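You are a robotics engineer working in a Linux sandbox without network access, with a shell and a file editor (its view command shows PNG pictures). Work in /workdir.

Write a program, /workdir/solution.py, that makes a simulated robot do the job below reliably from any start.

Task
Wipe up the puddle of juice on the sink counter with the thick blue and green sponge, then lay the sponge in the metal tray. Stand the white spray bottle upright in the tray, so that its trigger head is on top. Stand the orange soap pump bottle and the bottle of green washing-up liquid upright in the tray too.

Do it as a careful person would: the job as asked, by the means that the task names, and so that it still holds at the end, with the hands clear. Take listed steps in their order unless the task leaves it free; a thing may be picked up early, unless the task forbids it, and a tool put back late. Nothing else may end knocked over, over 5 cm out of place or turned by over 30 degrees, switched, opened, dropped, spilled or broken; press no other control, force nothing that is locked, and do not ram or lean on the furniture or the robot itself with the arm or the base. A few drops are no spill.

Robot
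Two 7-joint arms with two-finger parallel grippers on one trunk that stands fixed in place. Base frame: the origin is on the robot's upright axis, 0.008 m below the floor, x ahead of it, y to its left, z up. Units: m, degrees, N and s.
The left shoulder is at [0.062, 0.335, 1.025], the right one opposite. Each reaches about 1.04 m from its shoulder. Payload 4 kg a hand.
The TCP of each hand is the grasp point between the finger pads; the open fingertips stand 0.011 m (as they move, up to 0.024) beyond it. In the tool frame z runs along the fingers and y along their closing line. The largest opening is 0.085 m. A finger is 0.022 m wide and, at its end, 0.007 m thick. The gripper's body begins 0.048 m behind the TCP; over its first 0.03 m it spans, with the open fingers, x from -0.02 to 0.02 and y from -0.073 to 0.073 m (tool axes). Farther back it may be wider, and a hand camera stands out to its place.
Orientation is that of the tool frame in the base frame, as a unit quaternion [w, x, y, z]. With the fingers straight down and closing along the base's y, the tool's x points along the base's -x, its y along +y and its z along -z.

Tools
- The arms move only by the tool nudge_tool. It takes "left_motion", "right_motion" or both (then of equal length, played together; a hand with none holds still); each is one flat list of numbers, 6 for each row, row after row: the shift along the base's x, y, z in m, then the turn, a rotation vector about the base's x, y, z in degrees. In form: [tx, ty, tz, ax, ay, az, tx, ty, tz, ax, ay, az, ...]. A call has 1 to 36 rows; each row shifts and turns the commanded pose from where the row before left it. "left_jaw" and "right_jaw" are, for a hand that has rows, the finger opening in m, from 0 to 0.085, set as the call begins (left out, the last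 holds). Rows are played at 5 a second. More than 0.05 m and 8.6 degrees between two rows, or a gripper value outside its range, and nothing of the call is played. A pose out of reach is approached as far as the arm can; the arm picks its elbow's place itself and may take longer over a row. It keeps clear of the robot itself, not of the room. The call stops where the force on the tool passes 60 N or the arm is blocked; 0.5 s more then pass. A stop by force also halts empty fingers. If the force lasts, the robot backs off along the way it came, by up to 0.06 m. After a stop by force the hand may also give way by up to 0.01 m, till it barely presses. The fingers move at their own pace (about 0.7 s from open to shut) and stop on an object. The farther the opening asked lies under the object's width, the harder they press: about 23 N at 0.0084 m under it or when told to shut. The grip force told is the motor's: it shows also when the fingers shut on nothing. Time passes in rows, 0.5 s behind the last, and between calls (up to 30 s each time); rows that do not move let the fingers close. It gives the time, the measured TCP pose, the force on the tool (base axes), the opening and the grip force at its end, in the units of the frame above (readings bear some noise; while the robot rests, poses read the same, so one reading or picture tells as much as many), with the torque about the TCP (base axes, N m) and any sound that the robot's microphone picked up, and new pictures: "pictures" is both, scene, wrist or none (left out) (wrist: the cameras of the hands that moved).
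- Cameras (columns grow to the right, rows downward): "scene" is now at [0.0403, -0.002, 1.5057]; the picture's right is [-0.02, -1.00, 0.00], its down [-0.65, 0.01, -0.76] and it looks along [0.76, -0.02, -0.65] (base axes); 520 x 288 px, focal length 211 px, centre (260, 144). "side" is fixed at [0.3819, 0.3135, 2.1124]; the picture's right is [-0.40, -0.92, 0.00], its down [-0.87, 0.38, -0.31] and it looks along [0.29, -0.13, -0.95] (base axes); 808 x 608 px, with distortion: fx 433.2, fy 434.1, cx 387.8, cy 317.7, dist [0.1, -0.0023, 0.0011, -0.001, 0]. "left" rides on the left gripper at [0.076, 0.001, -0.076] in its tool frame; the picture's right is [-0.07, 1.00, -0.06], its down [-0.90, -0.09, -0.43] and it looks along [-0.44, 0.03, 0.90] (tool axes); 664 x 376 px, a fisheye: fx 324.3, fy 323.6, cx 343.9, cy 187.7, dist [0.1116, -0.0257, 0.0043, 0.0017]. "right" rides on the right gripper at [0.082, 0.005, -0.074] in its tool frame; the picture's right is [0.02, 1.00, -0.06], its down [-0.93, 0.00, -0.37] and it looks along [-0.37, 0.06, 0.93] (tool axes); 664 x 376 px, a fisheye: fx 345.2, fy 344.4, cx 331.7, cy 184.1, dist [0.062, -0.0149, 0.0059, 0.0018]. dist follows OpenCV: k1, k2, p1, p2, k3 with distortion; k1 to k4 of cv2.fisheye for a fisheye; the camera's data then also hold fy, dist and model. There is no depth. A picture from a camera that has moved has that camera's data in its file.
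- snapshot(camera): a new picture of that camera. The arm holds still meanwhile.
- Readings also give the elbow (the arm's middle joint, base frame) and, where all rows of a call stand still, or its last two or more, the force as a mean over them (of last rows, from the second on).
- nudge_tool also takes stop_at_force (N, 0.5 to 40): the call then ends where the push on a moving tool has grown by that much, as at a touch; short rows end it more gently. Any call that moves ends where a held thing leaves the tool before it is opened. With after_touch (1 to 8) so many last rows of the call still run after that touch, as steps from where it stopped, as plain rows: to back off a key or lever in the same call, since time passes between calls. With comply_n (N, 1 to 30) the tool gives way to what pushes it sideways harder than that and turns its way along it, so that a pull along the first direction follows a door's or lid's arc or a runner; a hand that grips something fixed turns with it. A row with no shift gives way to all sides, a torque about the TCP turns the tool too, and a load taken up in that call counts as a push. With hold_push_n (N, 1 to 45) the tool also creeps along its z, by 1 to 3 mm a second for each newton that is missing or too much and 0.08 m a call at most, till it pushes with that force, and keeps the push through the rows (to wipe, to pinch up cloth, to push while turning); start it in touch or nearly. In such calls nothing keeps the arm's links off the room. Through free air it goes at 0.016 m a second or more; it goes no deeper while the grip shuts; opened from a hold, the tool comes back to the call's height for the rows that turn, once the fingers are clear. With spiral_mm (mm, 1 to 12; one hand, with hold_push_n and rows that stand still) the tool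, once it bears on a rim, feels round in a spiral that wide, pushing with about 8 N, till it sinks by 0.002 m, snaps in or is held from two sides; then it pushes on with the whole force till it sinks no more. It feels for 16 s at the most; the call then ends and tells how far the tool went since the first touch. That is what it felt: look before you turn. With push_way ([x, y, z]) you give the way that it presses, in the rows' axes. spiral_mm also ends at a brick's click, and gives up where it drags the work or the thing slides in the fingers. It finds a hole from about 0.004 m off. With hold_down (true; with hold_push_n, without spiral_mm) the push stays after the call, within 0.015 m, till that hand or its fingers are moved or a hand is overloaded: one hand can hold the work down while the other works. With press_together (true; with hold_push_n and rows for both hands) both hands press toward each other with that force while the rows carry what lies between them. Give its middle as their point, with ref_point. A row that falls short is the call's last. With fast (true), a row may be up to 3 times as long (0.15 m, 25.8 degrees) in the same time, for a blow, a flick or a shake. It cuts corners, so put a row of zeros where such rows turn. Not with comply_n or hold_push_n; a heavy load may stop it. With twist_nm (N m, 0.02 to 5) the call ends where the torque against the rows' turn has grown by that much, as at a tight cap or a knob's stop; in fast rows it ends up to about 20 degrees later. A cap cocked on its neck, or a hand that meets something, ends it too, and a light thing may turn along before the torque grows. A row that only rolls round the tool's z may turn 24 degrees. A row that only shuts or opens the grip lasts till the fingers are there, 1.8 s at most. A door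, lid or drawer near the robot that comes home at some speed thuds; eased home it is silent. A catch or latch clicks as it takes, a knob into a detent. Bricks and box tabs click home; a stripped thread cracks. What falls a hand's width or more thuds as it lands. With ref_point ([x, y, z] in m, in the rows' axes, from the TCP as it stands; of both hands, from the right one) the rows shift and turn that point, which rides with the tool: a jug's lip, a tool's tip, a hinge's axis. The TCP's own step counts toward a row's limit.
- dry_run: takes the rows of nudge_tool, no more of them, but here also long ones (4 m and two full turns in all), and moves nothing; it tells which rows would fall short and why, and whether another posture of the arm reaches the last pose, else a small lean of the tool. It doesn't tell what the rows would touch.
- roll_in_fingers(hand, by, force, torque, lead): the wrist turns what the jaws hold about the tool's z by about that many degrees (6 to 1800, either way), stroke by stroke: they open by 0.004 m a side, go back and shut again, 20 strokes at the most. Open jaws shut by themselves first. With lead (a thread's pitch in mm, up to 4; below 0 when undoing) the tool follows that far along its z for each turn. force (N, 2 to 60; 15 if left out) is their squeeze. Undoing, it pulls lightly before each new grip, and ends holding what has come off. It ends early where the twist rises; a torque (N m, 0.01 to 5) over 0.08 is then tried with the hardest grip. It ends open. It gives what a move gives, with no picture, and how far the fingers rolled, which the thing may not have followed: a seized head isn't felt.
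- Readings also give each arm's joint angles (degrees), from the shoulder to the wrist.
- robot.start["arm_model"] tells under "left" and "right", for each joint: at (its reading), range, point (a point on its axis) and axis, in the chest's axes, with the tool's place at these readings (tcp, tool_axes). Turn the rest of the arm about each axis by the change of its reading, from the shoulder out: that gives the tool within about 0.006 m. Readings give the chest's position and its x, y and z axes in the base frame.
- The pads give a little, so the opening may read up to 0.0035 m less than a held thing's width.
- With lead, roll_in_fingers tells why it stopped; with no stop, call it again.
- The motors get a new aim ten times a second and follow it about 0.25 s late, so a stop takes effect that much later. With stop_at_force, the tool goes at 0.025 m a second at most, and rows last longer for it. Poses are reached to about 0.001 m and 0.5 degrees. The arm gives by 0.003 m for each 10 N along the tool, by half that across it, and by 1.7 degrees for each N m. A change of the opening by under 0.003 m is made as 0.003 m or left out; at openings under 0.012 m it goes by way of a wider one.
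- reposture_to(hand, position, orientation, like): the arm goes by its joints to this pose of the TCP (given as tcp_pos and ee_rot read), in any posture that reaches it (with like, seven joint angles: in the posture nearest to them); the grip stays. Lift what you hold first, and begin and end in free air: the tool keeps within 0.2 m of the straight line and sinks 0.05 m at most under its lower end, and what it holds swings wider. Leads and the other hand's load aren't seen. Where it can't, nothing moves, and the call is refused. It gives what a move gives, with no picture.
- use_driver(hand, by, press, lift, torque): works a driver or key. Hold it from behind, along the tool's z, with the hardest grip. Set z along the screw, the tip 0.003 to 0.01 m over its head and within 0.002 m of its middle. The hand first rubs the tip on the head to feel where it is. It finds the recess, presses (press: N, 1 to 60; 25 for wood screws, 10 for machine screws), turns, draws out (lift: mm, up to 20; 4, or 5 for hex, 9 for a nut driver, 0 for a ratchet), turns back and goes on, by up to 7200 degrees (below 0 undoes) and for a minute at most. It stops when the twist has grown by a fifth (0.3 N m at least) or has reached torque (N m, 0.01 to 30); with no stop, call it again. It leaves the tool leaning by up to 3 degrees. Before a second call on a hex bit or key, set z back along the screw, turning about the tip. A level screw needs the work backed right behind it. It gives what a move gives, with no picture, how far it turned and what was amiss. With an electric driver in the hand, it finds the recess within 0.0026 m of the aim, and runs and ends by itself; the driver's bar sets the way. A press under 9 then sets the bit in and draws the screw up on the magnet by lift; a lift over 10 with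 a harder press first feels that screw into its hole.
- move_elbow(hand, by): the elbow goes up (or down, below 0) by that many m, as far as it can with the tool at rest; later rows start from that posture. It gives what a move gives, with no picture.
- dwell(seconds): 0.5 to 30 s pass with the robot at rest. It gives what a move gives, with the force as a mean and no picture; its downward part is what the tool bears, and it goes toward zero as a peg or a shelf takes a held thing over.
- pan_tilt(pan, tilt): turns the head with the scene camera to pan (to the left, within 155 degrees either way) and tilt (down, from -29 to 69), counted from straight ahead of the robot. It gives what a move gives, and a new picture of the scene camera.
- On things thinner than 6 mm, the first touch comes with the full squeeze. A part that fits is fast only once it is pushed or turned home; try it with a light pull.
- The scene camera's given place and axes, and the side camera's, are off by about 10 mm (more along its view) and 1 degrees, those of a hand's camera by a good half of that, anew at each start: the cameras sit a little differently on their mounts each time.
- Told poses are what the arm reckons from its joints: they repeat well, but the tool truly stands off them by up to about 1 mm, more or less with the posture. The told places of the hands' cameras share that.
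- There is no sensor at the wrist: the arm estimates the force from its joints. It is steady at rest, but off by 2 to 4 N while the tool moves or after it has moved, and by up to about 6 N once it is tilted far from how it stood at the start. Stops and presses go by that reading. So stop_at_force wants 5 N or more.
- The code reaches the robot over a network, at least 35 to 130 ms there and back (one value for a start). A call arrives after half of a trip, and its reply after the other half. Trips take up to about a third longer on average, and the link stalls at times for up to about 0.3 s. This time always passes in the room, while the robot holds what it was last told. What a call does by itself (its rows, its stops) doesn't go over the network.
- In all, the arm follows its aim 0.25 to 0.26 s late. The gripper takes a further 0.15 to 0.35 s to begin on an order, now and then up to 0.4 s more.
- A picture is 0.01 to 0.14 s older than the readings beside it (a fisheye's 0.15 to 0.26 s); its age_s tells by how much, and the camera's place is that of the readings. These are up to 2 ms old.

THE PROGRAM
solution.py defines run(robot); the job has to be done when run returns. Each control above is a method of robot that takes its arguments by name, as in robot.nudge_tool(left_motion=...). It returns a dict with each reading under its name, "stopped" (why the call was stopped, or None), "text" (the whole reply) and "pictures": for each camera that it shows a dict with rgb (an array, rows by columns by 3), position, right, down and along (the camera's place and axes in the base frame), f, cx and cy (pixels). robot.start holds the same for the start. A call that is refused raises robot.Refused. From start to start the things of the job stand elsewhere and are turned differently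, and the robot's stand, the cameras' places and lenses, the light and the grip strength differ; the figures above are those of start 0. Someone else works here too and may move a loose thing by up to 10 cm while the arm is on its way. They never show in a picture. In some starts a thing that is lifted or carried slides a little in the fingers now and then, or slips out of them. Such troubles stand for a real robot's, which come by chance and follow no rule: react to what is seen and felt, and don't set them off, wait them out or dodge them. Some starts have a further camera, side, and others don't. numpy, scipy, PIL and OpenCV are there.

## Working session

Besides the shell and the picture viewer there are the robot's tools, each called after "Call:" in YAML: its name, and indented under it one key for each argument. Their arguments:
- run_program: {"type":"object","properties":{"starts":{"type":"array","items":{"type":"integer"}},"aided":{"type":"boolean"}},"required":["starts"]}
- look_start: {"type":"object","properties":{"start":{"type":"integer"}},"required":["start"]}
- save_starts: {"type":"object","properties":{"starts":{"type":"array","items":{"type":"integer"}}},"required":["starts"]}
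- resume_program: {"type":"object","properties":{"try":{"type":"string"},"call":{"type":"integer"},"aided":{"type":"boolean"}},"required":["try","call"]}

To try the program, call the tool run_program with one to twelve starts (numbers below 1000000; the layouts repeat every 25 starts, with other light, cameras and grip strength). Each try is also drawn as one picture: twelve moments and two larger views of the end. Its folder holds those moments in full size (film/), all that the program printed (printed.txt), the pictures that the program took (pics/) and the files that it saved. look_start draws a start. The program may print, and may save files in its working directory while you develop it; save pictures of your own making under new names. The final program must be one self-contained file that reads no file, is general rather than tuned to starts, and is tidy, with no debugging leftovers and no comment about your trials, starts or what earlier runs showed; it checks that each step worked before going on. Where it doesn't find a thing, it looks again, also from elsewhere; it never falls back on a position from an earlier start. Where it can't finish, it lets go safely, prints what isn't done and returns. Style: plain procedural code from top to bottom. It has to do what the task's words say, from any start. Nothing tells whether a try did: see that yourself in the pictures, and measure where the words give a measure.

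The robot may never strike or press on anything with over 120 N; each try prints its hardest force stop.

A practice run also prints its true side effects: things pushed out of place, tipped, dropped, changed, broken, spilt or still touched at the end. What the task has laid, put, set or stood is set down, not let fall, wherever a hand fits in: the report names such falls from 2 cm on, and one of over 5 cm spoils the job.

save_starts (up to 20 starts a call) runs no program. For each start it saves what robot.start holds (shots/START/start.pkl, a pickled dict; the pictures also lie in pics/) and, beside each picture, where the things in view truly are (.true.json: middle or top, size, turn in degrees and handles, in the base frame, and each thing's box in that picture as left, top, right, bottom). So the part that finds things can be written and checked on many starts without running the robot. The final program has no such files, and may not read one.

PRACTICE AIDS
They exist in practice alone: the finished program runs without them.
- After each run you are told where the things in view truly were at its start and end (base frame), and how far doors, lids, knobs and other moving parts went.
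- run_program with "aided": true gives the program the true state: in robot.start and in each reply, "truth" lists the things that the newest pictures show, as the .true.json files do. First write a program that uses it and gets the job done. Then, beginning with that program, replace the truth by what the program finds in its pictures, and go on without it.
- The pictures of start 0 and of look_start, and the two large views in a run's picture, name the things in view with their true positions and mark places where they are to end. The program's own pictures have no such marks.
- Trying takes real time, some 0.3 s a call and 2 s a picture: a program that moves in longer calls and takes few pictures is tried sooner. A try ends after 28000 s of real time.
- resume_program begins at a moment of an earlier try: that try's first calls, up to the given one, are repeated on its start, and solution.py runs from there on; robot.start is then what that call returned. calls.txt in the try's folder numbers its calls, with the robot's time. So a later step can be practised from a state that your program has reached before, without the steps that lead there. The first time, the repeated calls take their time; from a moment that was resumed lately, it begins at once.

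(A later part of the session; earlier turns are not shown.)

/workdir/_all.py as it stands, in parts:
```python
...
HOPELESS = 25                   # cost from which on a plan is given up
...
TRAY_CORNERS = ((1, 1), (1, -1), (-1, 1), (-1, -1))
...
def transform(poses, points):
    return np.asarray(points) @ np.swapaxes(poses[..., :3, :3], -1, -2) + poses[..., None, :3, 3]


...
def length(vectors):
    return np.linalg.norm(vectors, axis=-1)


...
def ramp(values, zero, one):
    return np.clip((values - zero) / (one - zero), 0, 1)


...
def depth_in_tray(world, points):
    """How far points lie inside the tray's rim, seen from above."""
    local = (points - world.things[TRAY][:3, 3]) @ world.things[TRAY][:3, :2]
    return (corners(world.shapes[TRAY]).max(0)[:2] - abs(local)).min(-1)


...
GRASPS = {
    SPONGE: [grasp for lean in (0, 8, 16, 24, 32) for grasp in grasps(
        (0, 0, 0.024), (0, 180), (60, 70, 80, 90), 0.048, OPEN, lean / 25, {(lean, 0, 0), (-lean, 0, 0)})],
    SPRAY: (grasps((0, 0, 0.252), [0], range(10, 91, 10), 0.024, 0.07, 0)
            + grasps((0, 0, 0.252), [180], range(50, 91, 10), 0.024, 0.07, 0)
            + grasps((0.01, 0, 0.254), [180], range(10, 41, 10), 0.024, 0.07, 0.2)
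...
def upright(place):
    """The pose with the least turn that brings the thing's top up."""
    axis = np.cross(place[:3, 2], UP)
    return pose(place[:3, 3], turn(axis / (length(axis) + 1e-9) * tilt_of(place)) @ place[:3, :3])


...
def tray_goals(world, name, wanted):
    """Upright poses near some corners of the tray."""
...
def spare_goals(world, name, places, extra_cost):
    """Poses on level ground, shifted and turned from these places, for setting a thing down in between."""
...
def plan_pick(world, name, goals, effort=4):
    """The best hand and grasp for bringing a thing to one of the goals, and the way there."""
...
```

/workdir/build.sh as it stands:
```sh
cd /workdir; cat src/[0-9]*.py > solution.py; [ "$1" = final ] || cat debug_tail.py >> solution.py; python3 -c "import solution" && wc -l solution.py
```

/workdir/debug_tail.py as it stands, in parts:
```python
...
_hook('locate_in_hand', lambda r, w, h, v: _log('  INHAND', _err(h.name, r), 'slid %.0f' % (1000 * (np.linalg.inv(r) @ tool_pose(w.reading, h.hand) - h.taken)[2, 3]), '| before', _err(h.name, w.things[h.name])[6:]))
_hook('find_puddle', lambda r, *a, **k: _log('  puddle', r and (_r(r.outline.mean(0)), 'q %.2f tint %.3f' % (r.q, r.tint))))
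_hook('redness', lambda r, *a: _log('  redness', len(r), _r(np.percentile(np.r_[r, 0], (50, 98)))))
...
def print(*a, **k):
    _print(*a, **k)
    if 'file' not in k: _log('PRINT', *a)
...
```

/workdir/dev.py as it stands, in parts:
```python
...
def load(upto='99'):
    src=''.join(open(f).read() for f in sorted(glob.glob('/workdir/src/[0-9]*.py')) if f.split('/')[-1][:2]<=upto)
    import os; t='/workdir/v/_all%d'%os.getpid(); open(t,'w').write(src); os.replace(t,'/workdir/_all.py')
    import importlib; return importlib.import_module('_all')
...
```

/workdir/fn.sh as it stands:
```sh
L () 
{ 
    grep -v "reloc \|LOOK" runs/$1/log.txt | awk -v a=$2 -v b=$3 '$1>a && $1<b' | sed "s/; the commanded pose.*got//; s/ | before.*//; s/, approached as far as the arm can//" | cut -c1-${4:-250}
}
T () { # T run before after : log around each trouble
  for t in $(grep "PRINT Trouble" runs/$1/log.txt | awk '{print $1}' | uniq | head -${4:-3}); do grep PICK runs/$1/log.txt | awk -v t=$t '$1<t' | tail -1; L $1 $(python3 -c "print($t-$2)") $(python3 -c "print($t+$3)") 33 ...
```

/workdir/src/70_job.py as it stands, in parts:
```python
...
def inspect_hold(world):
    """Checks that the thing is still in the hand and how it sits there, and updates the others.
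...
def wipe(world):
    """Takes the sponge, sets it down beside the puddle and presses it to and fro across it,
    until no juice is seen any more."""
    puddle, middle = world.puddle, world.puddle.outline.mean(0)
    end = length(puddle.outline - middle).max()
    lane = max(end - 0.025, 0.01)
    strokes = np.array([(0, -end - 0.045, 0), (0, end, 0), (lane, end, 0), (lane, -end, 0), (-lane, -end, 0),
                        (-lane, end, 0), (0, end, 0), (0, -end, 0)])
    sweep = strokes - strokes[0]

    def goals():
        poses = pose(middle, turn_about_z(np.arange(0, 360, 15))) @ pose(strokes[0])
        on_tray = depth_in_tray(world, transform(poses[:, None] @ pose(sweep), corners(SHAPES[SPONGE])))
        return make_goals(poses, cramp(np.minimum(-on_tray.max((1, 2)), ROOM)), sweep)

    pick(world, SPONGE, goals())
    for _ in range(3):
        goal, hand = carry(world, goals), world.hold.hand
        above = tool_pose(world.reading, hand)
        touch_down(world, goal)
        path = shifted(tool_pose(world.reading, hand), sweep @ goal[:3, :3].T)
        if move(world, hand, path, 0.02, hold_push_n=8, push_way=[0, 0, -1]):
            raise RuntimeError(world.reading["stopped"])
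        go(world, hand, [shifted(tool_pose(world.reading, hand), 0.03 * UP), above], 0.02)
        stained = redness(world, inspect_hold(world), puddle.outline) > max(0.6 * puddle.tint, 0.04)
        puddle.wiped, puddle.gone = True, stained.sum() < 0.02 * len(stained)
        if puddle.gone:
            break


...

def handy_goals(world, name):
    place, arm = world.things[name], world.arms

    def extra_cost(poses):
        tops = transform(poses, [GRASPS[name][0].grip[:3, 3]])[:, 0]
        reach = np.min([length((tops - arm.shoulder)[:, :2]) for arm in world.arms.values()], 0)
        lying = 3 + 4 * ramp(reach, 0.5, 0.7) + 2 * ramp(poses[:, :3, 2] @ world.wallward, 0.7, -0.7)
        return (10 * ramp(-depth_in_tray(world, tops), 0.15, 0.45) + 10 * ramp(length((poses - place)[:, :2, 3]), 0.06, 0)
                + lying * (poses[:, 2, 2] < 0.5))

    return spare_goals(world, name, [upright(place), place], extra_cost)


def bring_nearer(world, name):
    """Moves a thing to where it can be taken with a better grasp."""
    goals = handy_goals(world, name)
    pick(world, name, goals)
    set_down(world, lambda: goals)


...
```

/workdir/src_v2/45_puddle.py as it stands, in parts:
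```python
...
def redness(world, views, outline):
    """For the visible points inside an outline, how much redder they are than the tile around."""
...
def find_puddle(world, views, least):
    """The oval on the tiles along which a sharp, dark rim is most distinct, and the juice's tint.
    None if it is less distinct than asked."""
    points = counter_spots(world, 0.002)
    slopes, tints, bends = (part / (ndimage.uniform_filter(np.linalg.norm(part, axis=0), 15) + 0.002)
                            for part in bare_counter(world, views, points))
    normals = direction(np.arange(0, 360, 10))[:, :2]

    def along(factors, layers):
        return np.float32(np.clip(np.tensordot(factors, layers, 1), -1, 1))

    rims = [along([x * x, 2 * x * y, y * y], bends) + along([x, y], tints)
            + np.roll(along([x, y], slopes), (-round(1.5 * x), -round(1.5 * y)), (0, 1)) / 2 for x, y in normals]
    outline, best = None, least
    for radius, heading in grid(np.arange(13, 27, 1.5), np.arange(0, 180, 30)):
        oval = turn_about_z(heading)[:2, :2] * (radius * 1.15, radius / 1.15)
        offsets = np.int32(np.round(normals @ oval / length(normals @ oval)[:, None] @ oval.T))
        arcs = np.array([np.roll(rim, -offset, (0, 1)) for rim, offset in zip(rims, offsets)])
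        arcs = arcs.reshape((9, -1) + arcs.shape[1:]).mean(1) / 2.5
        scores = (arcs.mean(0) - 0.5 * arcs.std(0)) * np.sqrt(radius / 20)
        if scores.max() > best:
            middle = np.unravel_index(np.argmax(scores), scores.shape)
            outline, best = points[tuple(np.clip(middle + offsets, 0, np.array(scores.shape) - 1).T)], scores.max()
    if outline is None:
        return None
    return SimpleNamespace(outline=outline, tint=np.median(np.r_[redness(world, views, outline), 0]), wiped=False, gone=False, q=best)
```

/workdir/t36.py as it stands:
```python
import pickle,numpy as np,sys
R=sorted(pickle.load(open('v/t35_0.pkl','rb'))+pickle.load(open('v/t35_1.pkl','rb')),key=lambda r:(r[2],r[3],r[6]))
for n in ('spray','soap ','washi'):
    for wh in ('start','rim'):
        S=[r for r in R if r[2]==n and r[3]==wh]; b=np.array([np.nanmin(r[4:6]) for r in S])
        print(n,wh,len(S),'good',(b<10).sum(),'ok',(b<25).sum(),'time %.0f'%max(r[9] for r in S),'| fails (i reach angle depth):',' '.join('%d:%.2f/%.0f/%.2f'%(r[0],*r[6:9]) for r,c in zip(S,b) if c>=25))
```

View /workdir/v/lk.png

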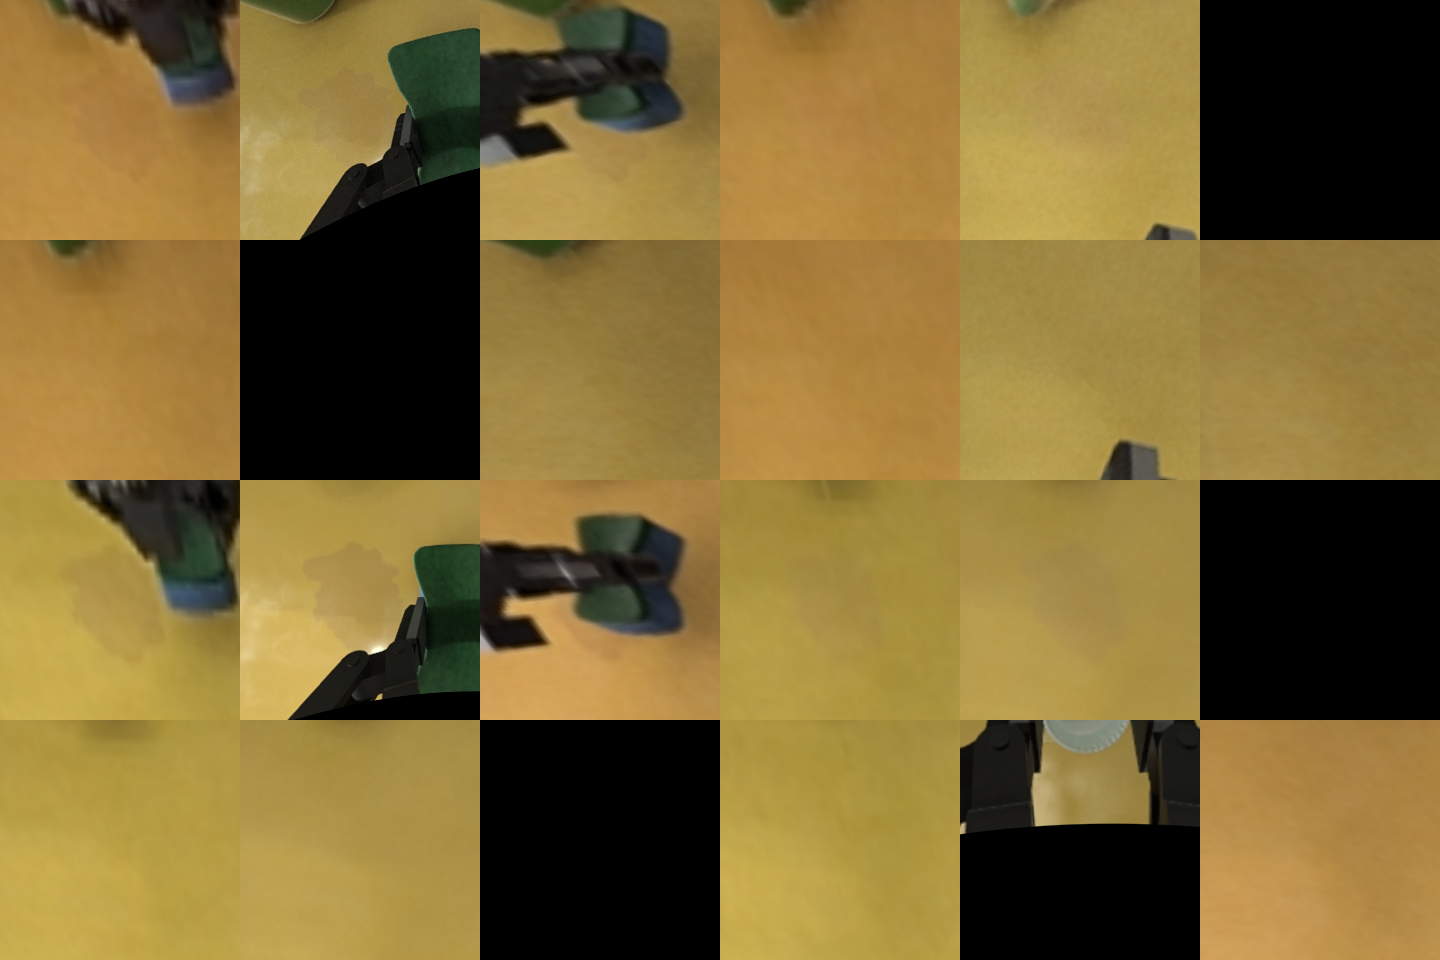

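```bash
cd /workdir && python3 - <<'E'
def sub(p,a,b):
    s=open(p).read(); assert s.count(a)==1,(p,a); open(p,'w').write(s.replace(a,b))
sub('src/45_puddle.py','''    return SimpleNamespace(outline=outline, tint=np.median(np.r_[redness(world, views, outline), 0]), wiped=False, gone=False, q=best)
''','''    tint = np.median(np.r_[redness(world, views, outline), 0])
    return SimpleNamespace(outline=outline, tint=tint, wiped=False, gone=False)


def juice_left(world, views):
    """Whether the puddle's tint or its rim still shows."""
    puddle, rim = world.puddle, find_puddle(world, views, 0.42)
    stained = redness(world, views, puddle.outline) > max(0.6 * puddle.tint, 0.04)
    return (stained.sum() >= 0.02 * len(stained)
            or rim is not None and length((rim.outline - puddle.outline).mean(0)) < 0.04)
''')
sub('src/70_job.py','''        stained = redness(world, inspect_hold(world), puddle.outline) > max(0.6 * puddle.tint, 0.04)
        puddle.wiped, puddle.gone = True, stained.sum() < 0.02 * len(stained)
''','''        puddle.wiped, puddle.gone = True, not juice_left(world, inspect_hold(world))
''')
s=open('src/70_job.py').read()
old=s[s.index('def handy_goals'):s.index('def bring_nearer')]
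new='''def handy_goals(world, name):
    """Other places for a thing, near the tray: upright, or else lying with its top toward the robot."""
    place = world.things[name]

    def extra_cost(poses):
        tops = transform(poses, [GRASPS[name][0].grip[:3, 3]])[:, 0]
        reach = np.min([length((tops - arm.shoulder)[:, :2]) for arm in world.arms.values()], 0)
        lying = 3 + 4 * ramp(reach, 0.5, 0.7) + 2 * ramp(poses[:, :3, 2] @ world.wallward, -0.7, 0.7)
        unmoved = ramp(length((poses - place)[:, :2, 3]), 0.06, 0)
        return 10 * ramp(-depth_in_tray(world, tops), 0.15, 0.45) + 10 * unmoved + lying * (poses[:, 2, 2] < 0.5)

    return spare_goals(world, name, [upright(place), place], extra_cost)


'''
open('src/70_job.py','w').write(s.replace(old,new))
sub('debug_tail.py',"'q %.2f tint %.3f' % (r.q, r.tint)","'tint %.3f' % r.tint")
E
grep -n "ramp(poses\[:, :3, 2\]" src/70_job.py; sed -n '/^for i,/,$p' t35.py
```

```text
186:        lying = 3 + 4 * ramp(reach, 0.5, 0.7) + 2 * ramp(poses[:, :3, 2] @ world.wallward, -0.7, 0.7)
for i,(r,n,where,w) in list(enumerate(cases))[int(sys.argv[1])::2]:
    t=time.time(); c=plan_pick(w,n,tray_goals(w,n,TRAY_CORNERS),effort=1).cost; c2=np.nan
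    if c>8: c2=plan_pick(w,n,handy_goals(w,n),effort=1).cost
    p=w.things[n]; neck=transform(p,[GRASPS[n][-1].grip[:3,3]])[0]
    h=min(HANDS,key=lambda h:length((neck-w.arms[h].shoulder)[:2])); v=neck-w.arms[h].shoulder
    out.append((i,r,n[:5],where,c,c2,length(v[:2]),abs(wrap(heading_of(p[:3,2])-heading_of(-v))),depth_in_tray(w,neck),time.time()-t))
pickle.dump(out,open('v/t35_%s.pkl'%sys.argv[1],'wb'))
```

```bash
cd /workdir && export OMP_NUM_THREADS=1 OPENBLAS_NUM_THREADS=1; python3 - <<'E'
def sub(p,a,b):
    s=open(p).read(); assert s.count(a)==1,(p,a); open(p,'w').write(s.replace(a,b))
sub('src/70_job.py','world.wallward, -0.7, 0.7)','world.wallward, 0.7, -0.7)')
sub('src/70_job.py','or else lying with its top toward the robot.','or else lying close by with its top toward the wall.')
sub('t35.py',"""    if c>8: c2=plan_pick(w,n,handy_goals(w,n),effort=1).cost
    p=w.things[n];""","""    p=w.things[n]; cc=c
    for _ in range(3):
        if cc<HOPELESS: break
        q=plan_pick(w,n,handy_goals(w,n),effort=1)
        if q.cost>HOPELESS: break
        w.things[n]=q.goal; cc=plan_pick(w,n,tray_goals(w,n,TRAY_CORNERS),effort=1).cost; c2=max(cc,q.cost)
    pass;""")
E
python3 t35.py 0 & python3 t35.py 1; wait; python3 t36.py
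```

```text
spray start 20 good 19 ok 20 time 1 | fails (i reach angle depth): 
spray rim 19 good 17 ok 17 time 1 | fails (i reach angle depth): 91:0.92/161/-0.11 49:0.97/167/-0.19
soap  start 20 good 10 ok 12 time 11 | fails (i reach angle depth): 26:0.78/72/-0.30 50:0.82/72/-0.26 97:0.87/66/-0.16 2:0.87/83/-0.10 86:0.87/109/-0.07 16:0.91/102/-0.18 80:0.92/93/-0.23 44:0.96/111/-0.21
soap  rim 20 good 9 ok 10 time 2 | fails (i reach angle depth): 98:0.77/85/-0.17 116:0.78/138/-0.09 21:0.83/82/-0.13 45:0.88/127/-0.14 104:0.92/136/-0.13 3:0.96/122/-0.16 81:0.97/118/-0.18 63:0.97/139/-0.18 51:1.00/141/-0.13 69:1.01/166/-0.19
washi start 20 good 12 ok 13 time 8 | fails (i reach angle depth): 111:0.89/125/-0.07 88:0.92/85/-0.37 105:0.93/154/-0.42 14:0.97/142/-0.26 94:0.99/124/-0.56 10:1.00/147/-0.18 40:1.00/123/-0.37
washi rim 20 good 10 ok 10 time 10 | fails (i reach angle depth): 35:0.80/179/-0.26 5:0.88/118/-0.20 41:0.88/127/-0.26 89:0.90/176/-0.19 53:0.94/165/-0.21 100:0.98/152/-0.18 77:0.98/165/-0.26 83:0.99/171/-0.15 47:1.02/163/-0.23 65:1.02/176/-0.21
```

```bash
cd /workdir && bash build.sh && df -h . | tail -1 && du -sh runs
```

```text
1589 solution.py
/dev/vda        252G  4.9G   77G   6% /
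3.4G	runs
```

Call:
run_program:
  starts: [28,29,7,38,39,40,41,42,43,44]
  aided: true

```text
start 28: the program ran to its end; ended at 274 s after 202 calls; force stops 0; side effects: none; picture: runs/019_start28/film.png
truly, at the start (base frame, m): sponge middle [0.519, 0.536, 0.944]; baking tray middle [0.61, -0.058, 0.941], turned 134.0 degrees; spray bottle middle [0.614, -0.513, 1.062], turned 130.0 degrees; hand soap bottle middle [0.941, 0.174, 0.996], turned -52.0 degrees; washing-up liquid bottle middle [0.747, 0.343, 1.029], turned -109.0 degrees
truly, at the end (base frame, m): sponge middle [0.48, -0.019, 0.949]; baking tray middle [0.61, -0.058, 0.941], turned 134.0 degrees; spray bottle middle [0.636, -0.201, 1.067], turned 164.0 degrees; hand soap bottle middle [0.776, -0.09, 1.001], turned -71.0 degrees; washing-up liquid bottle middle [0.562, 0.098, 1.034], turned -119.0 degrees
truly, parts that move: spray bottle trigger turns from 0 (shut) to 20 (open) degrees: -0 at the start, -0 to -0 on the way, -0 at the end; hand soap pump slides from 0 (shut) to 12 (open) mm: -0 at the start, -0 to -0 on the way, -0 at the end; hanging paper towel turns from 0 (shut) to 50 (open) degrees: -0 at the start, -0 to -0 on the way, -0 at the end
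Done.

start 29: the program ran to its end; ended at 228 s after 187 calls; force stops 0; side effects: none; picture: runs/019_start29/film.png
truly, at the start (base frame, m): sponge middle [0.768, 0.444, 0.935]; baking tray middle [0.598, 0.031, 0.931], turned 96.0 degrees; spray bottle middle [0.606, -0.343, 1.053], turned -28.0 degrees; hand soap bottle middle [0.791, 0.171, 0.987], turned 103.0 degrees; washing-up liquid bottle middle [0.912, 0.167, 1.02], turned 86.0 degrees; spray bottle trigger middle [0.573, -0.326, 1.143], turned to -0.0 degrees (shut 0.0, open 20.0)
truly, at the end (base frame, m): sponge middle [0.532, 0.124, 0.939]; baking tray middle [0.598, 0.031, 0.931], turned 96.0 degrees; spray bottle middle [0.556, -0.096, 1.058], turned -13.0 degrees; hand soap bottle middle [0.675, 0.008, 0.991], turned 47.0 degrees; washing-up liquid bottle middle [0.656, 0.158, 1.024], turned 41.0 degrees
truly, parts that move: spray bottle trigger turns from 0 (shut) to 20 (open) degrees: -0 at the start, -0 to -0 on the way, -0 at the end; hand soap pump slides from 0 (shut) to 12 (open) mm: -0 at the start, -0 to -0 on the way, -0 at the end; hanging paper towel turns from 0 (shut) to 50 (open) degrees: -0 at the start, -0 to -0 on the way, -0 at the end
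Done.

start 7: the program ran to its end; ended at 295 s after 196 calls; force stops 0; side effects: none; picture: runs/019_start7/film.png
truly, at the start (base frame, m): sponge middle [0.524, 0.368, 0.929]; baking tray middle [0.647, -0.087, 0.925], turned 55.0 degrees; spray bottle middle [0.675, -0.419, 1.047], turned -69.0 degrees; hand soap bottle middle [0.985, -0.147, 0.981], turned 88.0 degrees; washing-up liquid bottle middle [0.952, 0.301, 1.014], turned 158.0 degrees; spray bottle trigger middle [0.662, -0.385, 1.137], turned to -0.0 degrees (shut 0.0, open 20.0)
truly, at the end (base frame, m): sponge middle [0.541, -0.14, 0.933]; baking tray middle [0.647, -0.087, 0.925], turned 55.0 degrees; spray bottle middle [0.755, -0.023, 1.051], turned -13.0 degrees; hand soap bottle middle [0.626, -0.235, 0.986], turned 137.0 degrees; washing-up liquid bottle middle [0.639, 0.051, 1.018], turned 83.0 degrees
truly, parts that move: spray bottle trigger turns from 0 (shut) to 20 (open) degrees: -0 at the start, -0 to -0 on the way, -0 at the end; hanging paper towel turns from 0 (shut) to 50 (open) degrees: -0 at the start, -0 to -0 on the way, -0 at the end; hand soap pump slides from 0 (shut) to 12 (open) mm: -0 at the start, -0 to -0 on the way, -0 at the end
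Done.

start 38: the program ran to its end; ended at 256 s after 225 calls; force stops 0; side effects: none; picture: runs/019_start38/film.png
truly, at the start (base frame, m): sponge middle [0.751, 0.532, 0.944]; baking tray middle [0.648, -0.133, 0.941], turned -175.0 degrees; spray bottle middle [0.67, -0.457, 1.063], turned -35.0 degrees; hand soap bottle middle [0.958, 0.265, 0.997], turned 144.0 degrees; washing-up liquid bottle middle [0.754, 0.389, 1.029], turned -27.0 degrees; spray bottle trigger middle [0.64, -0.436, 1.153], turned to -0.0 degrees (shut 0.0, open 20.0)
truly, at the end (base frame, m): sponge middle [0.528, -0.099, 0.949]; baking tray middle [0.648, -0.133, 0.941], turned -175.0 degrees; spray bottle middle [0.752, -0.205, 1.067], turned 8.0 degrees; hand soap bottle middle [0.769, -0.037, 1.001], turned 147.0 degrees; washing-up liquid bottle middle [0.539, -0.219, 1.034], turned -27.0 degrees
truly, parts that move: spray bottle trigger turns from 0 (shut) to 20 (open) degrees: -0 at the start, -0 to -0 on the way, -0 at the end; hand soap pump slides from 0 (shut) to 12 (open) mm: -0 at the start, -0 to -0 on the way, -0 at the end; swivel spout turns from -74 (shut) to 0 (open) degrees: 0 at the start, 0 to 0 on the way, 0 at the end; hanging paper towel turns from 0 (shut) to 50 (open) degrees: -0 at the start, -0 to -0 on the way, -0 at the end
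Done.

start 39: the program ran to its end; ended at 293 s after 214 calls; force stops 0; side effects: none; picture: runs/019_start39/film.png
truly, at the start (base frame, m): sponge middle [0.589, 0.59, 0.929]; baking tray middle [0.724, -0.007, 0.926], turned 83.0 degrees; spray bottle middle [0.469, -0.593, 1.048], turned 101.0 degrees; hand soap bottle middle [0.921, -0.18, 0.982], turned -106.0 degrees; washing-up liquid bottle middle [0.835, 0.465, 1.014], turned 35.0 degrees
truly, at the end (base frame, m): sponge middle [0.664, 0.11, 0.933]; baking tray middle [0.724, -0.007, 0.926], turned 83.0 degrees; spray bottle middle [0.649, -0.138, 1.052], turned 157.0 degrees; hand soap bottle middle [0.798, -0.153, 0.986], turned -87.0 degrees; washing-up liquid bottle middle [0.817, 0.11, 1.019], turned 48.0 degrees
truly, parts that move: spray bottle trigger turns from 0 (shut) to 20 (open) degrees: -0 at the start, -0 to -0 on the way, -0 at the end; hand soap pump slides from 0 (shut) to 12 (open) mm: -0 at the start, -0 to -0 on the way, -0 at the end; hanging paper towel turns from 0 (shut) to 50 (open) degrees: -0 at the start, -0 to -0 on the way, -0 at the end
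Trouble: stopped in row 5 (left hand): the held thing left the tool; the commanded pose is now the measured one
Done.

start 40: the program ran to its end; ended at 250 s after 197 calls; force stops 0; side effects: none; picture: runs/019_start40/film.png
truly, at the start (base frame, m): sponge middle [0.733, 0.344, 0.932]; baking tray middle [0.724, -0.095, 0.928], turned 99.0 degrees; spray bottle middle [0.62, -0.502, 1.051], turned 162.0 degrees; hand soap bottle middle [0.936, 0.129, 0.985], turned -3.0 degrees; washing-up liquid bottle middle [0.833, 0.24, 1.017], turned -1.0 degrees
truly, at the end (base frame, m): sponge middle [0.648, -0.017, 0.936]; baking tray middle [0.724, -0.095, 0.928], turned 99.0 degrees; spray bottle middle [0.797, -0.208, 1.055], turned 173.0 degrees; hand soap bottle middle [0.672, -0.237, 0.989], turned -23.0 degrees; washing-up liquid bottle middle [0.767, 0.028, 1.021], turned -41.0 degrees
truly, parts that move: spray bottle trigger turns from 0 (shut) to 20 (open) degrees: -0 at the start, -0 to -0 on the way, -0 at the end; hand soap pump slides from 0 (shut) to 12 (open) mm: -0 at the start, -0 to -0 on the way, -0 at the end; hanging paper towel turns from 0 (shut) to 50 (open) degrees: -0 at the start, -0 to -0 on the way, -0 at the end
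Done.

start 41: the program ran to its end; ended at 366 s after 221 calls; force stops 0; side effects: hand soap tipped; hand soap on the floor; hand soap was dropped, not set down; picture: runs/019_start41/film.png
truly, at the start (base frame, m): sponge middle [0.672, 0.561, 0.934]; baking tray middle [0.717, 0.083, 0.93], turned -49.0 degrees; spray bottle middle [0.833, -0.344, 1.052], turned -46.0 degrees; hand soap bottle middle [1.0, 0.045, 0.986], turned 3.0 degrees; washing-up liquid bottle middle [0.934, 0.381, 1.019], turned 154.0 degrees
truly, at the end (base frame, m): sponge middle [0.599, 0.121, 0.937]; baking tray middle [0.717, 0.083, 0.929], turned -49.0 degrees; spray bottle middle [0.726, -0.043, 1.056], turned -23.0 degrees; hand soap bottle middle [0.4, 0.177, 0.021], turned 116.0 degrees; washing-up liquid bottle middle [0.695, 0.211, 1.023], turned 123.0 degrees
truly, parts that move: hand soap pump slides from 0 (shut) to 12 (open) mm: -0 at the start, -0 to -0 on the way, -0 at the end; spray bottle trigger turns from 0 (shut) to 20 (open) degrees: -0 at the start, -0 to -0 on the way, -0 at the end; hanging paper towel turns from 0 (shut) to 50 (open) degrees: -0 at the start, -0 to -0 on the way, -0 at the end
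Trouble: the soap bottle has slid in the fingers
Not done: the soap bottle isn't in the tray as asked.

start 42: the program ran to its end; ended at 238 s after 194 calls; force stops 0; side effects: none; picture: runs/019_start42/film.png
truly, at the start (base frame, m): sponge middle [0.487, 0.543, 0.935]; baking tray middle [0.615, 0.152, 0.932], turned 4.0 degrees; spray bottle middle [0.717, -0.254, 1.054], turned -100.0 degrees; hand soap bottle middle [0.907, -0.07, 0.988], turned 145.0 degrees; washing-up liquid bottle middle [0.805, 0.394, 1.021], turned -93.0 degrees; spray bottle trigger middle [0.723, -0.218, 1.144], turned to -0.0 degrees (shut 0.0, open 20.0)
truly, at the end (base frame, m): sponge middle [0.506, 0.189, 0.94]; baking tray middle [0.615, 0.152, 0.932], turned 4.0 degrees; spray bottle middle [0.733, 0.106, 1.058], turned -105.0 degrees; hand soap bottle middle [0.495, 0.069, 0.993], turned 136.0 degrees; washing-up liquid bottle middle [0.721, 0.226, 1.025], turned -149.0 degrees
truly, parts that move: spray bottle trigger turns from 0 (shut) to 20 (open) degrees: -0 at the start, -0 to -0 on the way, -0 at the end; hanging paper towel turns from 0 (shut) to 50 (open) degrees: -0 at the start, -0 to -0 on the way, -0 at the end; hand soap pump slides from 0 (shut) to 12 (open) mm: -0 at the start, -0 to -0 on the way, -0 at the end
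Done.

start 43: the program ran to its end; ended at 256 s after 195 calls; force stops 0; side effects: none; picture: runs/019_start43/film.png
truly, at the start (base frame, m): sponge middle [0.349, 0.735, 0.937]; baking tray middle [0.534, 0.382, 0.933], turned 133.0 degrees; spray bottle middle [0.815, 0.014, 1.055], turned 21.0 degrees; hand soap bottle middle [0.522, 0.67, 0.989], turned 13.0 degrees; washing-up liquid bottle middle [0.642, 0.788, 1.022], turned -9.0 degrees; hand soap pump middle [0.52, 0.665, 1.085], slid to -0.0 (shut 0.0, open 0.012); spray bottle trigger middle [0.781, 0.001, 1.146], turned to -0.0 degrees (shut 0.0, open 20.0)
truly, at the end (base frame, m): sponge middle [0.41, 0.416, 0.941]; baking tray middle [0.534, 0.382, 0.933], turned 133.0 degrees; spray bottle middle [0.578, 0.242, 1.059], turned 22.0 degrees; hand soap bottle middle [0.688, 0.344, 0.994], turned -35.0 degrees; washing-up liquid bottle middle [0.501, 0.532, 1.026], turned -79.0 degrees; washing-up liquid cap middle [0.501, 0.532, 1.119], turned -79.0 degrees
truly, parts that move: hand soap pump slides from 0 (shut) to 12 (open) mm: -0 at the start, -0 to -0 on the way, -0 at the end; spray bottle trigger turns from 0 (shut) to 20 (open) degrees: -0 at the start, -0 to -0 on the way, -0 at the end; hanging paper towel turns from 0 (shut) to 50 (open) degrees: -0 at the start, -0 to -0 on the way, -0 at the end
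Done.

start 44: the program ran to its end; ended at 289 s after 201 calls; force stops 0; side effects: none; picture: runs/019_start44/film.png
truly, at the start (base frame, m): sponge middle [0.825, 0.433, 0.94]; baking tray middle [0.622, 0.131, 0.937], turned -10.0 degrees; spray bottle middle [0.47, -0.535, 1.059], turned -94.0 degrees; hand soap bottle middle [0.926, 0.213, 0.993], turned 4.0 degrees; washing-up liquid bottle middle [0.958, 0.322, 1.025], turned -18.0 degrees
truly, at the end (base frame, m): sponge middle [0.521, 0.201, 0.945]; baking tray middle [0.622, 0.131, 0.937], turned -10.0 degrees; spray bottle middle [0.518, 0.065, 1.063], turned 1.0 degrees; hand soap bottle middle [0.736, 0.02, 0.997], turned -59.0 degrees; washing-up liquid bottle middle [0.754, 0.185, 1.029], turned -32.0 degrees
truly, parts that move: spray bottle trigger turns from 0 (shut) to 20 (open) degrees: -0 at the start, -0 to -0 on the way, -0 at the end; hand soap pump slides from 0 (shut) to 12 (open) mm: -0 at the start, -0 to -0 on the way, -0 at the end
Done.
```

```bash
cd /workdir && . fn.sh; T 019_start41 22 30; T 019_start39 12 25
```

```text
 160.6 PICK soap bottle left az -37 pitch 12 h 0.132 skew 0 cost 3.8
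 166.1 #106 repos l 0  [0.5527, 0.2679, 1.4267] F [0.8, -1.8, -2.0] w 0.0816 0.0   
 170.6 #107 nudge l 16 {'left_jaw': 0.075} [0.9082, 0.1001, 1.0703] F [2.6, -3.1, -2.7] w 0.0756 0.0   
 173.5 #111 nudge l 5  [0.951, 0.0755, 1.061] F [1.5, -2.9, -3.1] w 0.0756 0.0   
 173.5   find  washin at [0.83, 0.501, 1.02] yaw -21 tilt 0 ERR [-104, 120, 1] dyaw 5 truetilt 0 q 0.00
 173.5   find {'upset': True} washin at [1.027, 0.319, 0.945] yaw 30 tilt 90 ERR [93, -62, -74] dyaw 56 truetilt 0 q 0.00
 176.3 #115 nudge l 4  [0.9771, 0.0612, 1.0537] F [-0.1, -2.1, -3.0] w 0.0756 0.1   
 178.1 #116 nudge l 6 {'saf': 12} [0.9938, 0.0499, 1.0497] F [1.1, -3.4, -2.4] w 0.0756 0.1   
 179.7 #117 nudge l 1 {'left_jaw': 0.0} [0.9936, 0.0498, 1.0499] F [0.6, -3.3, -2.1] w 0.0255 25.0   
 183.4 #118 move_ l 0 {'by': 0.3} [0.9937, 0.0496, 1.05] F [-0.5, -2.8, -3.5] w 0.0255 24.5  [('left hand out of reach', 'row 1')] 
 185.2 #119 nudge l 5  [0.9937, 0.0499, 1.0956] F [0.9, -1.5, -7.2] w 0.0243 24.9    T:soap [0.986, 0.026, 1.011] y4.0 t15
 185.2   INHAND soap b at [1.002, 0.041, 1.003] yaw 22 tilt 0 ERR [16, 15, -8] dyaw 18 truetilt 15 slid 30
 185.2 PRINT Trouble: the soap bottle has slid in the fingers
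 185.2   INHAND soap b at [1.002, 0.041, 1.002] yaw 22 tilt 0 ERR [16, 15, -8] dyaw 18 truetilt 15 slid 1
 187.4 #126 nudge l 2  [0.994, 0.0486, 1.0956] F [-1.6, -2.1, -6.4] w 0.0243 24.7   
 189.6 #127 nudge l 10 {'saf': 6} [0.9944, 0.0496, 1.0739] F [2.8, -2.3, -1.7] w 0.0243 24.5 row 8 (left hand): FORCE   T:soap [0.986, 0.026, 0.99] y4.0 t15
 189.6   INHAND soap b at [1.002, 0.041, 0.98] yaw 22 tilt 1 ERR [16, 15, -10] dyaw 18 truetilt 14 slid 1
 189.6   find  washin at [0.912, 0.385, 1.02] yaw 130 tilt 0 ERR [-22, 4, 1] dyaw -24 truetilt 0 q 0.00
 189.6   find {'upset': True} washin at [0.722, 0.57, 1.02] yaw 170 tilt 0 ERR [-212, 189, 1] dyaw 16 truetilt 0 q 0.00
 191.9 #131 nudge l 1 {'left_jaw': 0.058300000000000005} [0.9944, 0.0494, 1.0728] F [2.0, -3.0, -3.6] w 0.0588 0.0    T:soap [0.98, 0.021, 0.989] y5.0 t8
 193.7 #132 nudge l 6  [0.9234, 0.0932, 1.0917] F [1.2, -2.6, -4.9] w 0.0588 0.1    T:soap [0.921, 0.076, 1.008] y5.0 t3
 198.0 #133 nudge l 15  [0.5523, 0.2617, 1.4277] F [1.1, -2.4, -4.5] w 0.0588 0.0    T:soap [0.516, 0.241, 1.349] y38.0 t25
 209.9 #134 repos l 0  [0.344, 0.5505, 1.4447] F [2.1, -3.3, -1.0] w 0.0588 0.0  [('heard', 'thud, thud')]  T:soap [0.4, 0.177, 0.021] y116.0 t88
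 209.9   find  soap b at [0.957, -0.073, 0.987] yaw 180 tilt 0 ERR [557, -250, 966] dyaw 64 truetilt 88 q 0.00
 209.9   find {'upset': True} soap b at [1.079, -0.42, 0.951] yaw -100 tilt 90 ERR [679, -597, 930] dyaw -36 truetilt 88 q -0.00
 209.9   find  soap b at [0.936, -0.349, 0.987] yaw -10 tilt 0 ERR [536, -526, 966] dyaw 54 truetilt 88 q 0.00
 209.9   find {'upset': True} soap b at [1.091, -0.435, 0.951] yaw -100 tilt 90 ERR [691, -612, 930] dyaw -36 truetilt 88 q -0.00

 215.1 PICK washing-up liquid left az -30 pitch 35 h 0.195 skew 0 cost 1.3
 222.6 #151 nudge l 11 {'left_jaw': 0.075} [0.7446, 0.4659, 1.1635] F [-0.2, -0.3, -1.9] w 0.0756 0.0   
 224.9 #155 nudge l 5  [0.7898, 0.463, 1.1353] F [0.2, -0.7, -3.7] w 0.0756 0.0   
 226.9 #159 nudge l 4  [0.8137, 0.463, 1.1172] F [1.9, 0.3, -2.9] w 0.0756 0.1   
 228.6 #160 nudge l 5 {'saf': 12} [0.8308, 0.464, 1.1072] F [0.4, -1.5, -2.7] w 0.0756 0.0   
 230.2 #161 nudge l 1 {'left_jaw': 0.0} [0.8305, 0.4642, 1.108] F [0.0, -0.7, -3.1] w 0.0311 35.8   
 232.4 #162 nudge l 5  [0.8307, 0.4638, 1.1532] F [0.8, -1.2, -1.2] w 0.0 26.1 row 5 (left hand): the held thing left the tool  
 232.4 PRINT Trouble: stopped in row 5 (left hand): the held thing left the tool
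 234.6 #163 nudge l 1 {'left_jaw': 0.034} [0.8306, 0.4637, 1.154] F [0.0, -0.6, -2.0] w 0.0339 0.1   
 236.4 #164 nudge l 6  [0.7601, 0.464, 1.202] F [1.9, -1.3, -3.0] w 0.0339 0.2   
 239.7 #165 nudge l 9  [0.5361, 0.472, 1.427] F [0.1, -1.8, -1.5] w 0.0339 0.0   
 243.2 #166 repos l 0  [0.4056, 0.4341, 1.444] F [2.6, 1.1, -2.7] w 0.0339 0.1   
 243.2 PICK washing-up liquid left az -15 pitch 35 h 0.195 skew 0 cost 1.3
 248.5 #170 repos l 0  [0.5476, 0.4195, 1.4276] F [0.1, -0.8, -3.5] w 0.0339 0.1   
 251.3 #171 nudge l 11 {'left_jaw': 0.075} [0.7473, 0.4503, 1.163] F [2.4, -0.3, -2.7] w 0.0753 0.1   
 253.8 #175 nudge l 5  [0.7926, 0.4577, 1.1358] F [1.7, -1.4, -1.7] w 0.0753 0.0   
 255.9 #179 nudge l 4  [0.8162, 0.4598, 1.1183] F [1.4, -3.1, -2.4] w 0.0753 0.1   
```

View /workdir/runs/019_start41/film.png

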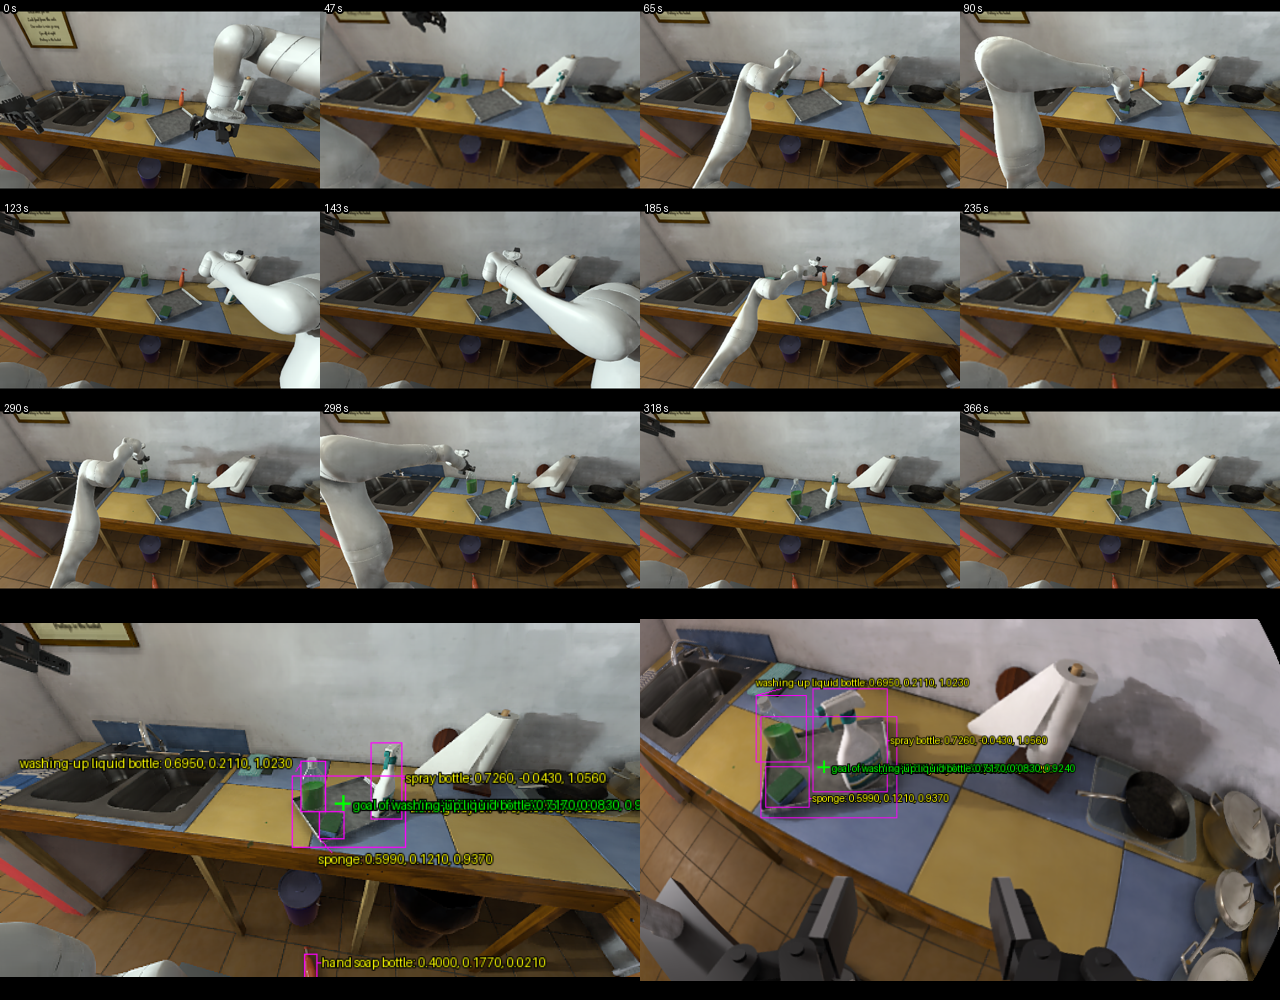

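```bash
cd /workdir && grep LOOK runs/019_start41/log.txt | awk '$1>170 && $1<215'; python3 lk.py 19:41 19 20 22
```

```text
 170.6 LOOK 20 
 173.5 LOOK 21 
 185.2 LOOK 22 
 185.2 LOOK 23 
 189.6 LOOK 24 
 209.9 LOOK 25 
```

View /workdir/v/lk.png

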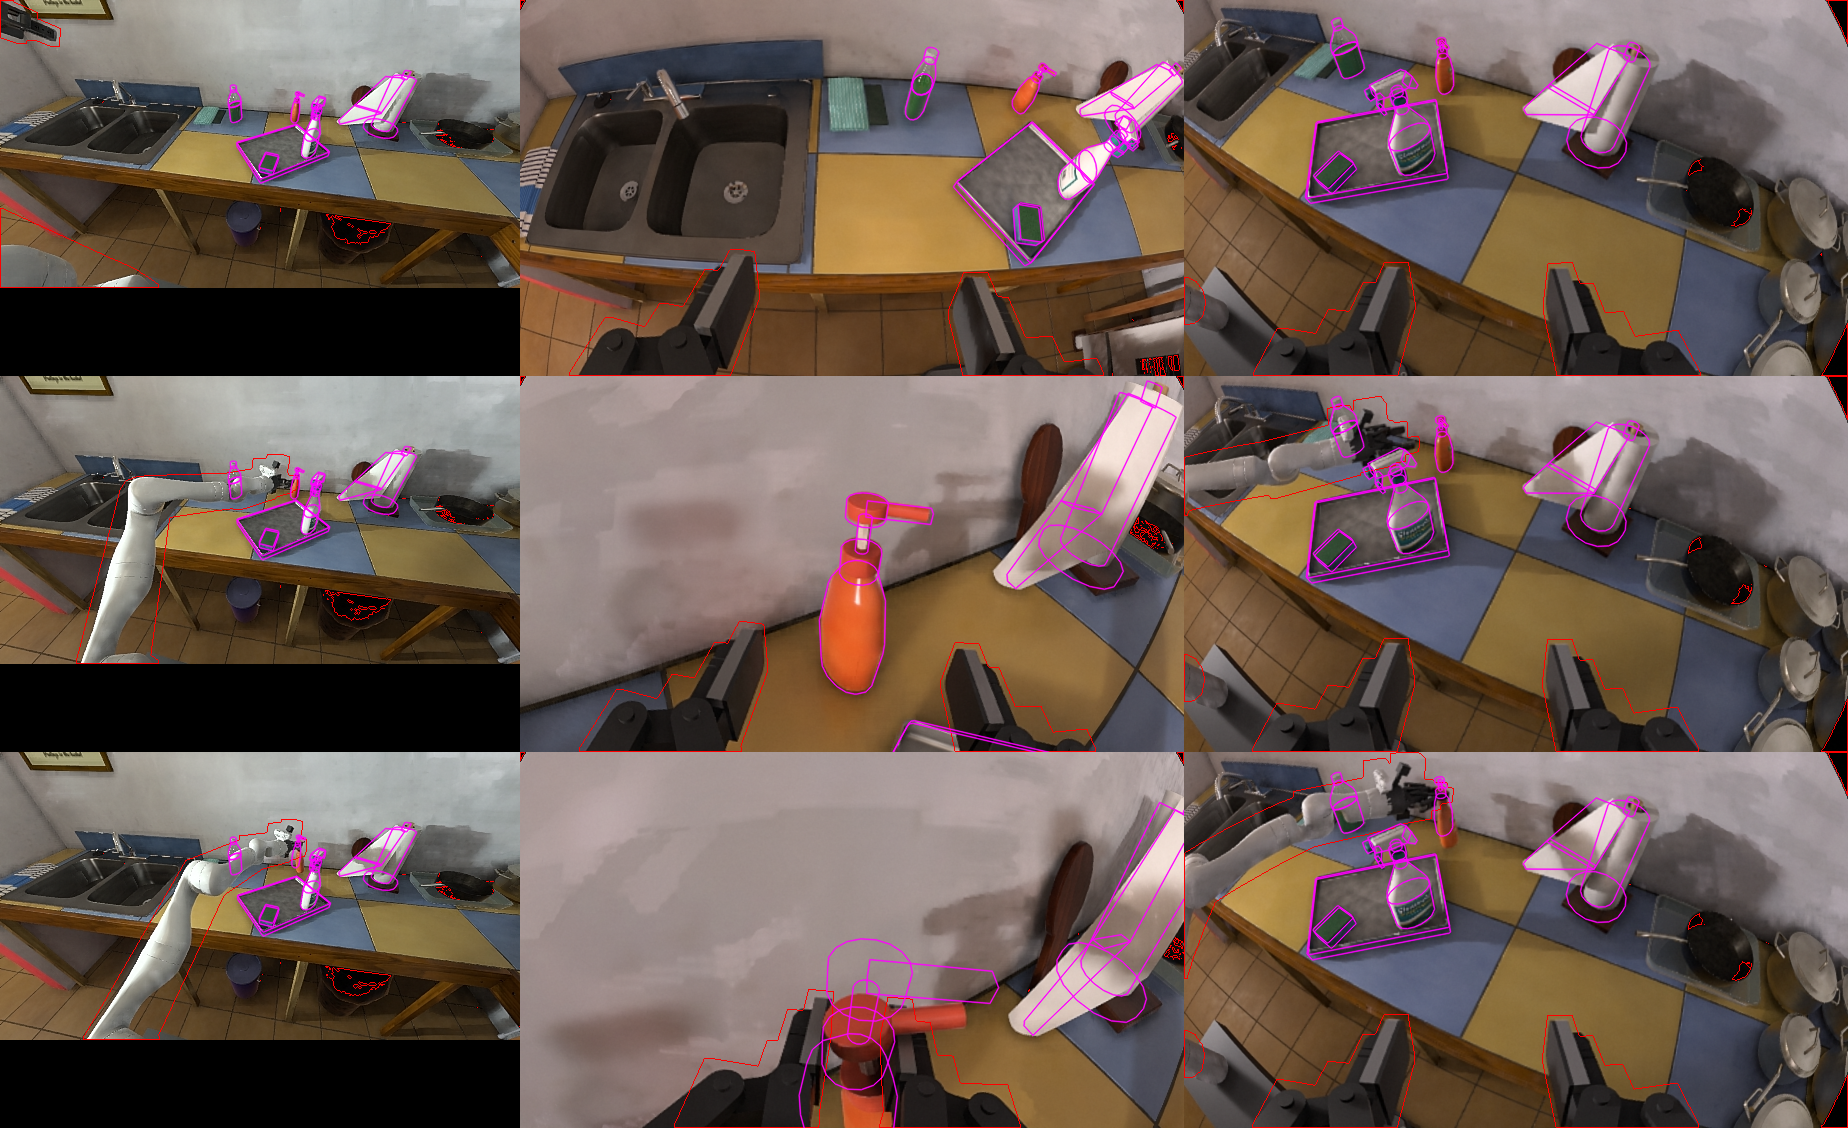

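```bash
cd /workdir && cat t34.py; cat t30.py; python3 - <<'E'
import pickle
d=pickle.load(open('runs/019_start41/look22.pkl','rb')); print(d['truth']['soap bottle'])
E
```

```text
from dev import *; M=load(); from _all import *; import lk,re
MID = {M.SPRAY: (0.003, 0, 0.135), M.SOAP: (0, 0, 0.069), M.LIQUID: (0, 0, 0.1015), M.SPONGE: (0, 0, 0.016)}
for r in sys.argv[1:]:
    first={}; out={}
    for k in sorted(int(re.search(r'look(\d+)', f).group(1)) for f in glob.glob(lk.run_dir(r) + '/look*.pkl')):
        w,vs,t=lk.load_look(M,r,k,False)
        if not getattr(w,'hold',None): first={}; continue
        n=w.hold.name; g=first.setdefault(n,w.hold.grip); vs=[classify(w,v) for v in vs]
        p=locate_in_hand(w,w.hold,vs); slid=(np.linalg.inv(p)@tool_pose(w.reading,w.hold.hand)-g)[2,3]
        out.setdefault(n[:5],[]).append('%.0f/%.0f'%(1000*slid,1000*(transform(p,[MID[n]])[0]-t[n]['centre'])[2]))
    print(r,' | '.join(n+' '+' '.join(v) for n,v in out.items()),flush=True)
import sys, numpy as np, dev, lk
M = dev.load(); rows = []
for a in sys.argv[1:]:
    r, k = a.rsplit(':', 1)
    w, vs, t = lk.load_look(M, r, k)
    n = w.hold.name
    rows.append([lk.draw(M, w, v, {n: w.things[n]}) for v in vs])
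lk.sheet(rows, 'v/lk.png')
{'name': 'hand soap bottle', 'centre': [0.986, 0.026, 1.011], 'size': [0.066, 0.045, 0.138], 'yaw': 4.0, 'tilt': 15, 'foot_top_z': [0.934, 1.087]}
```

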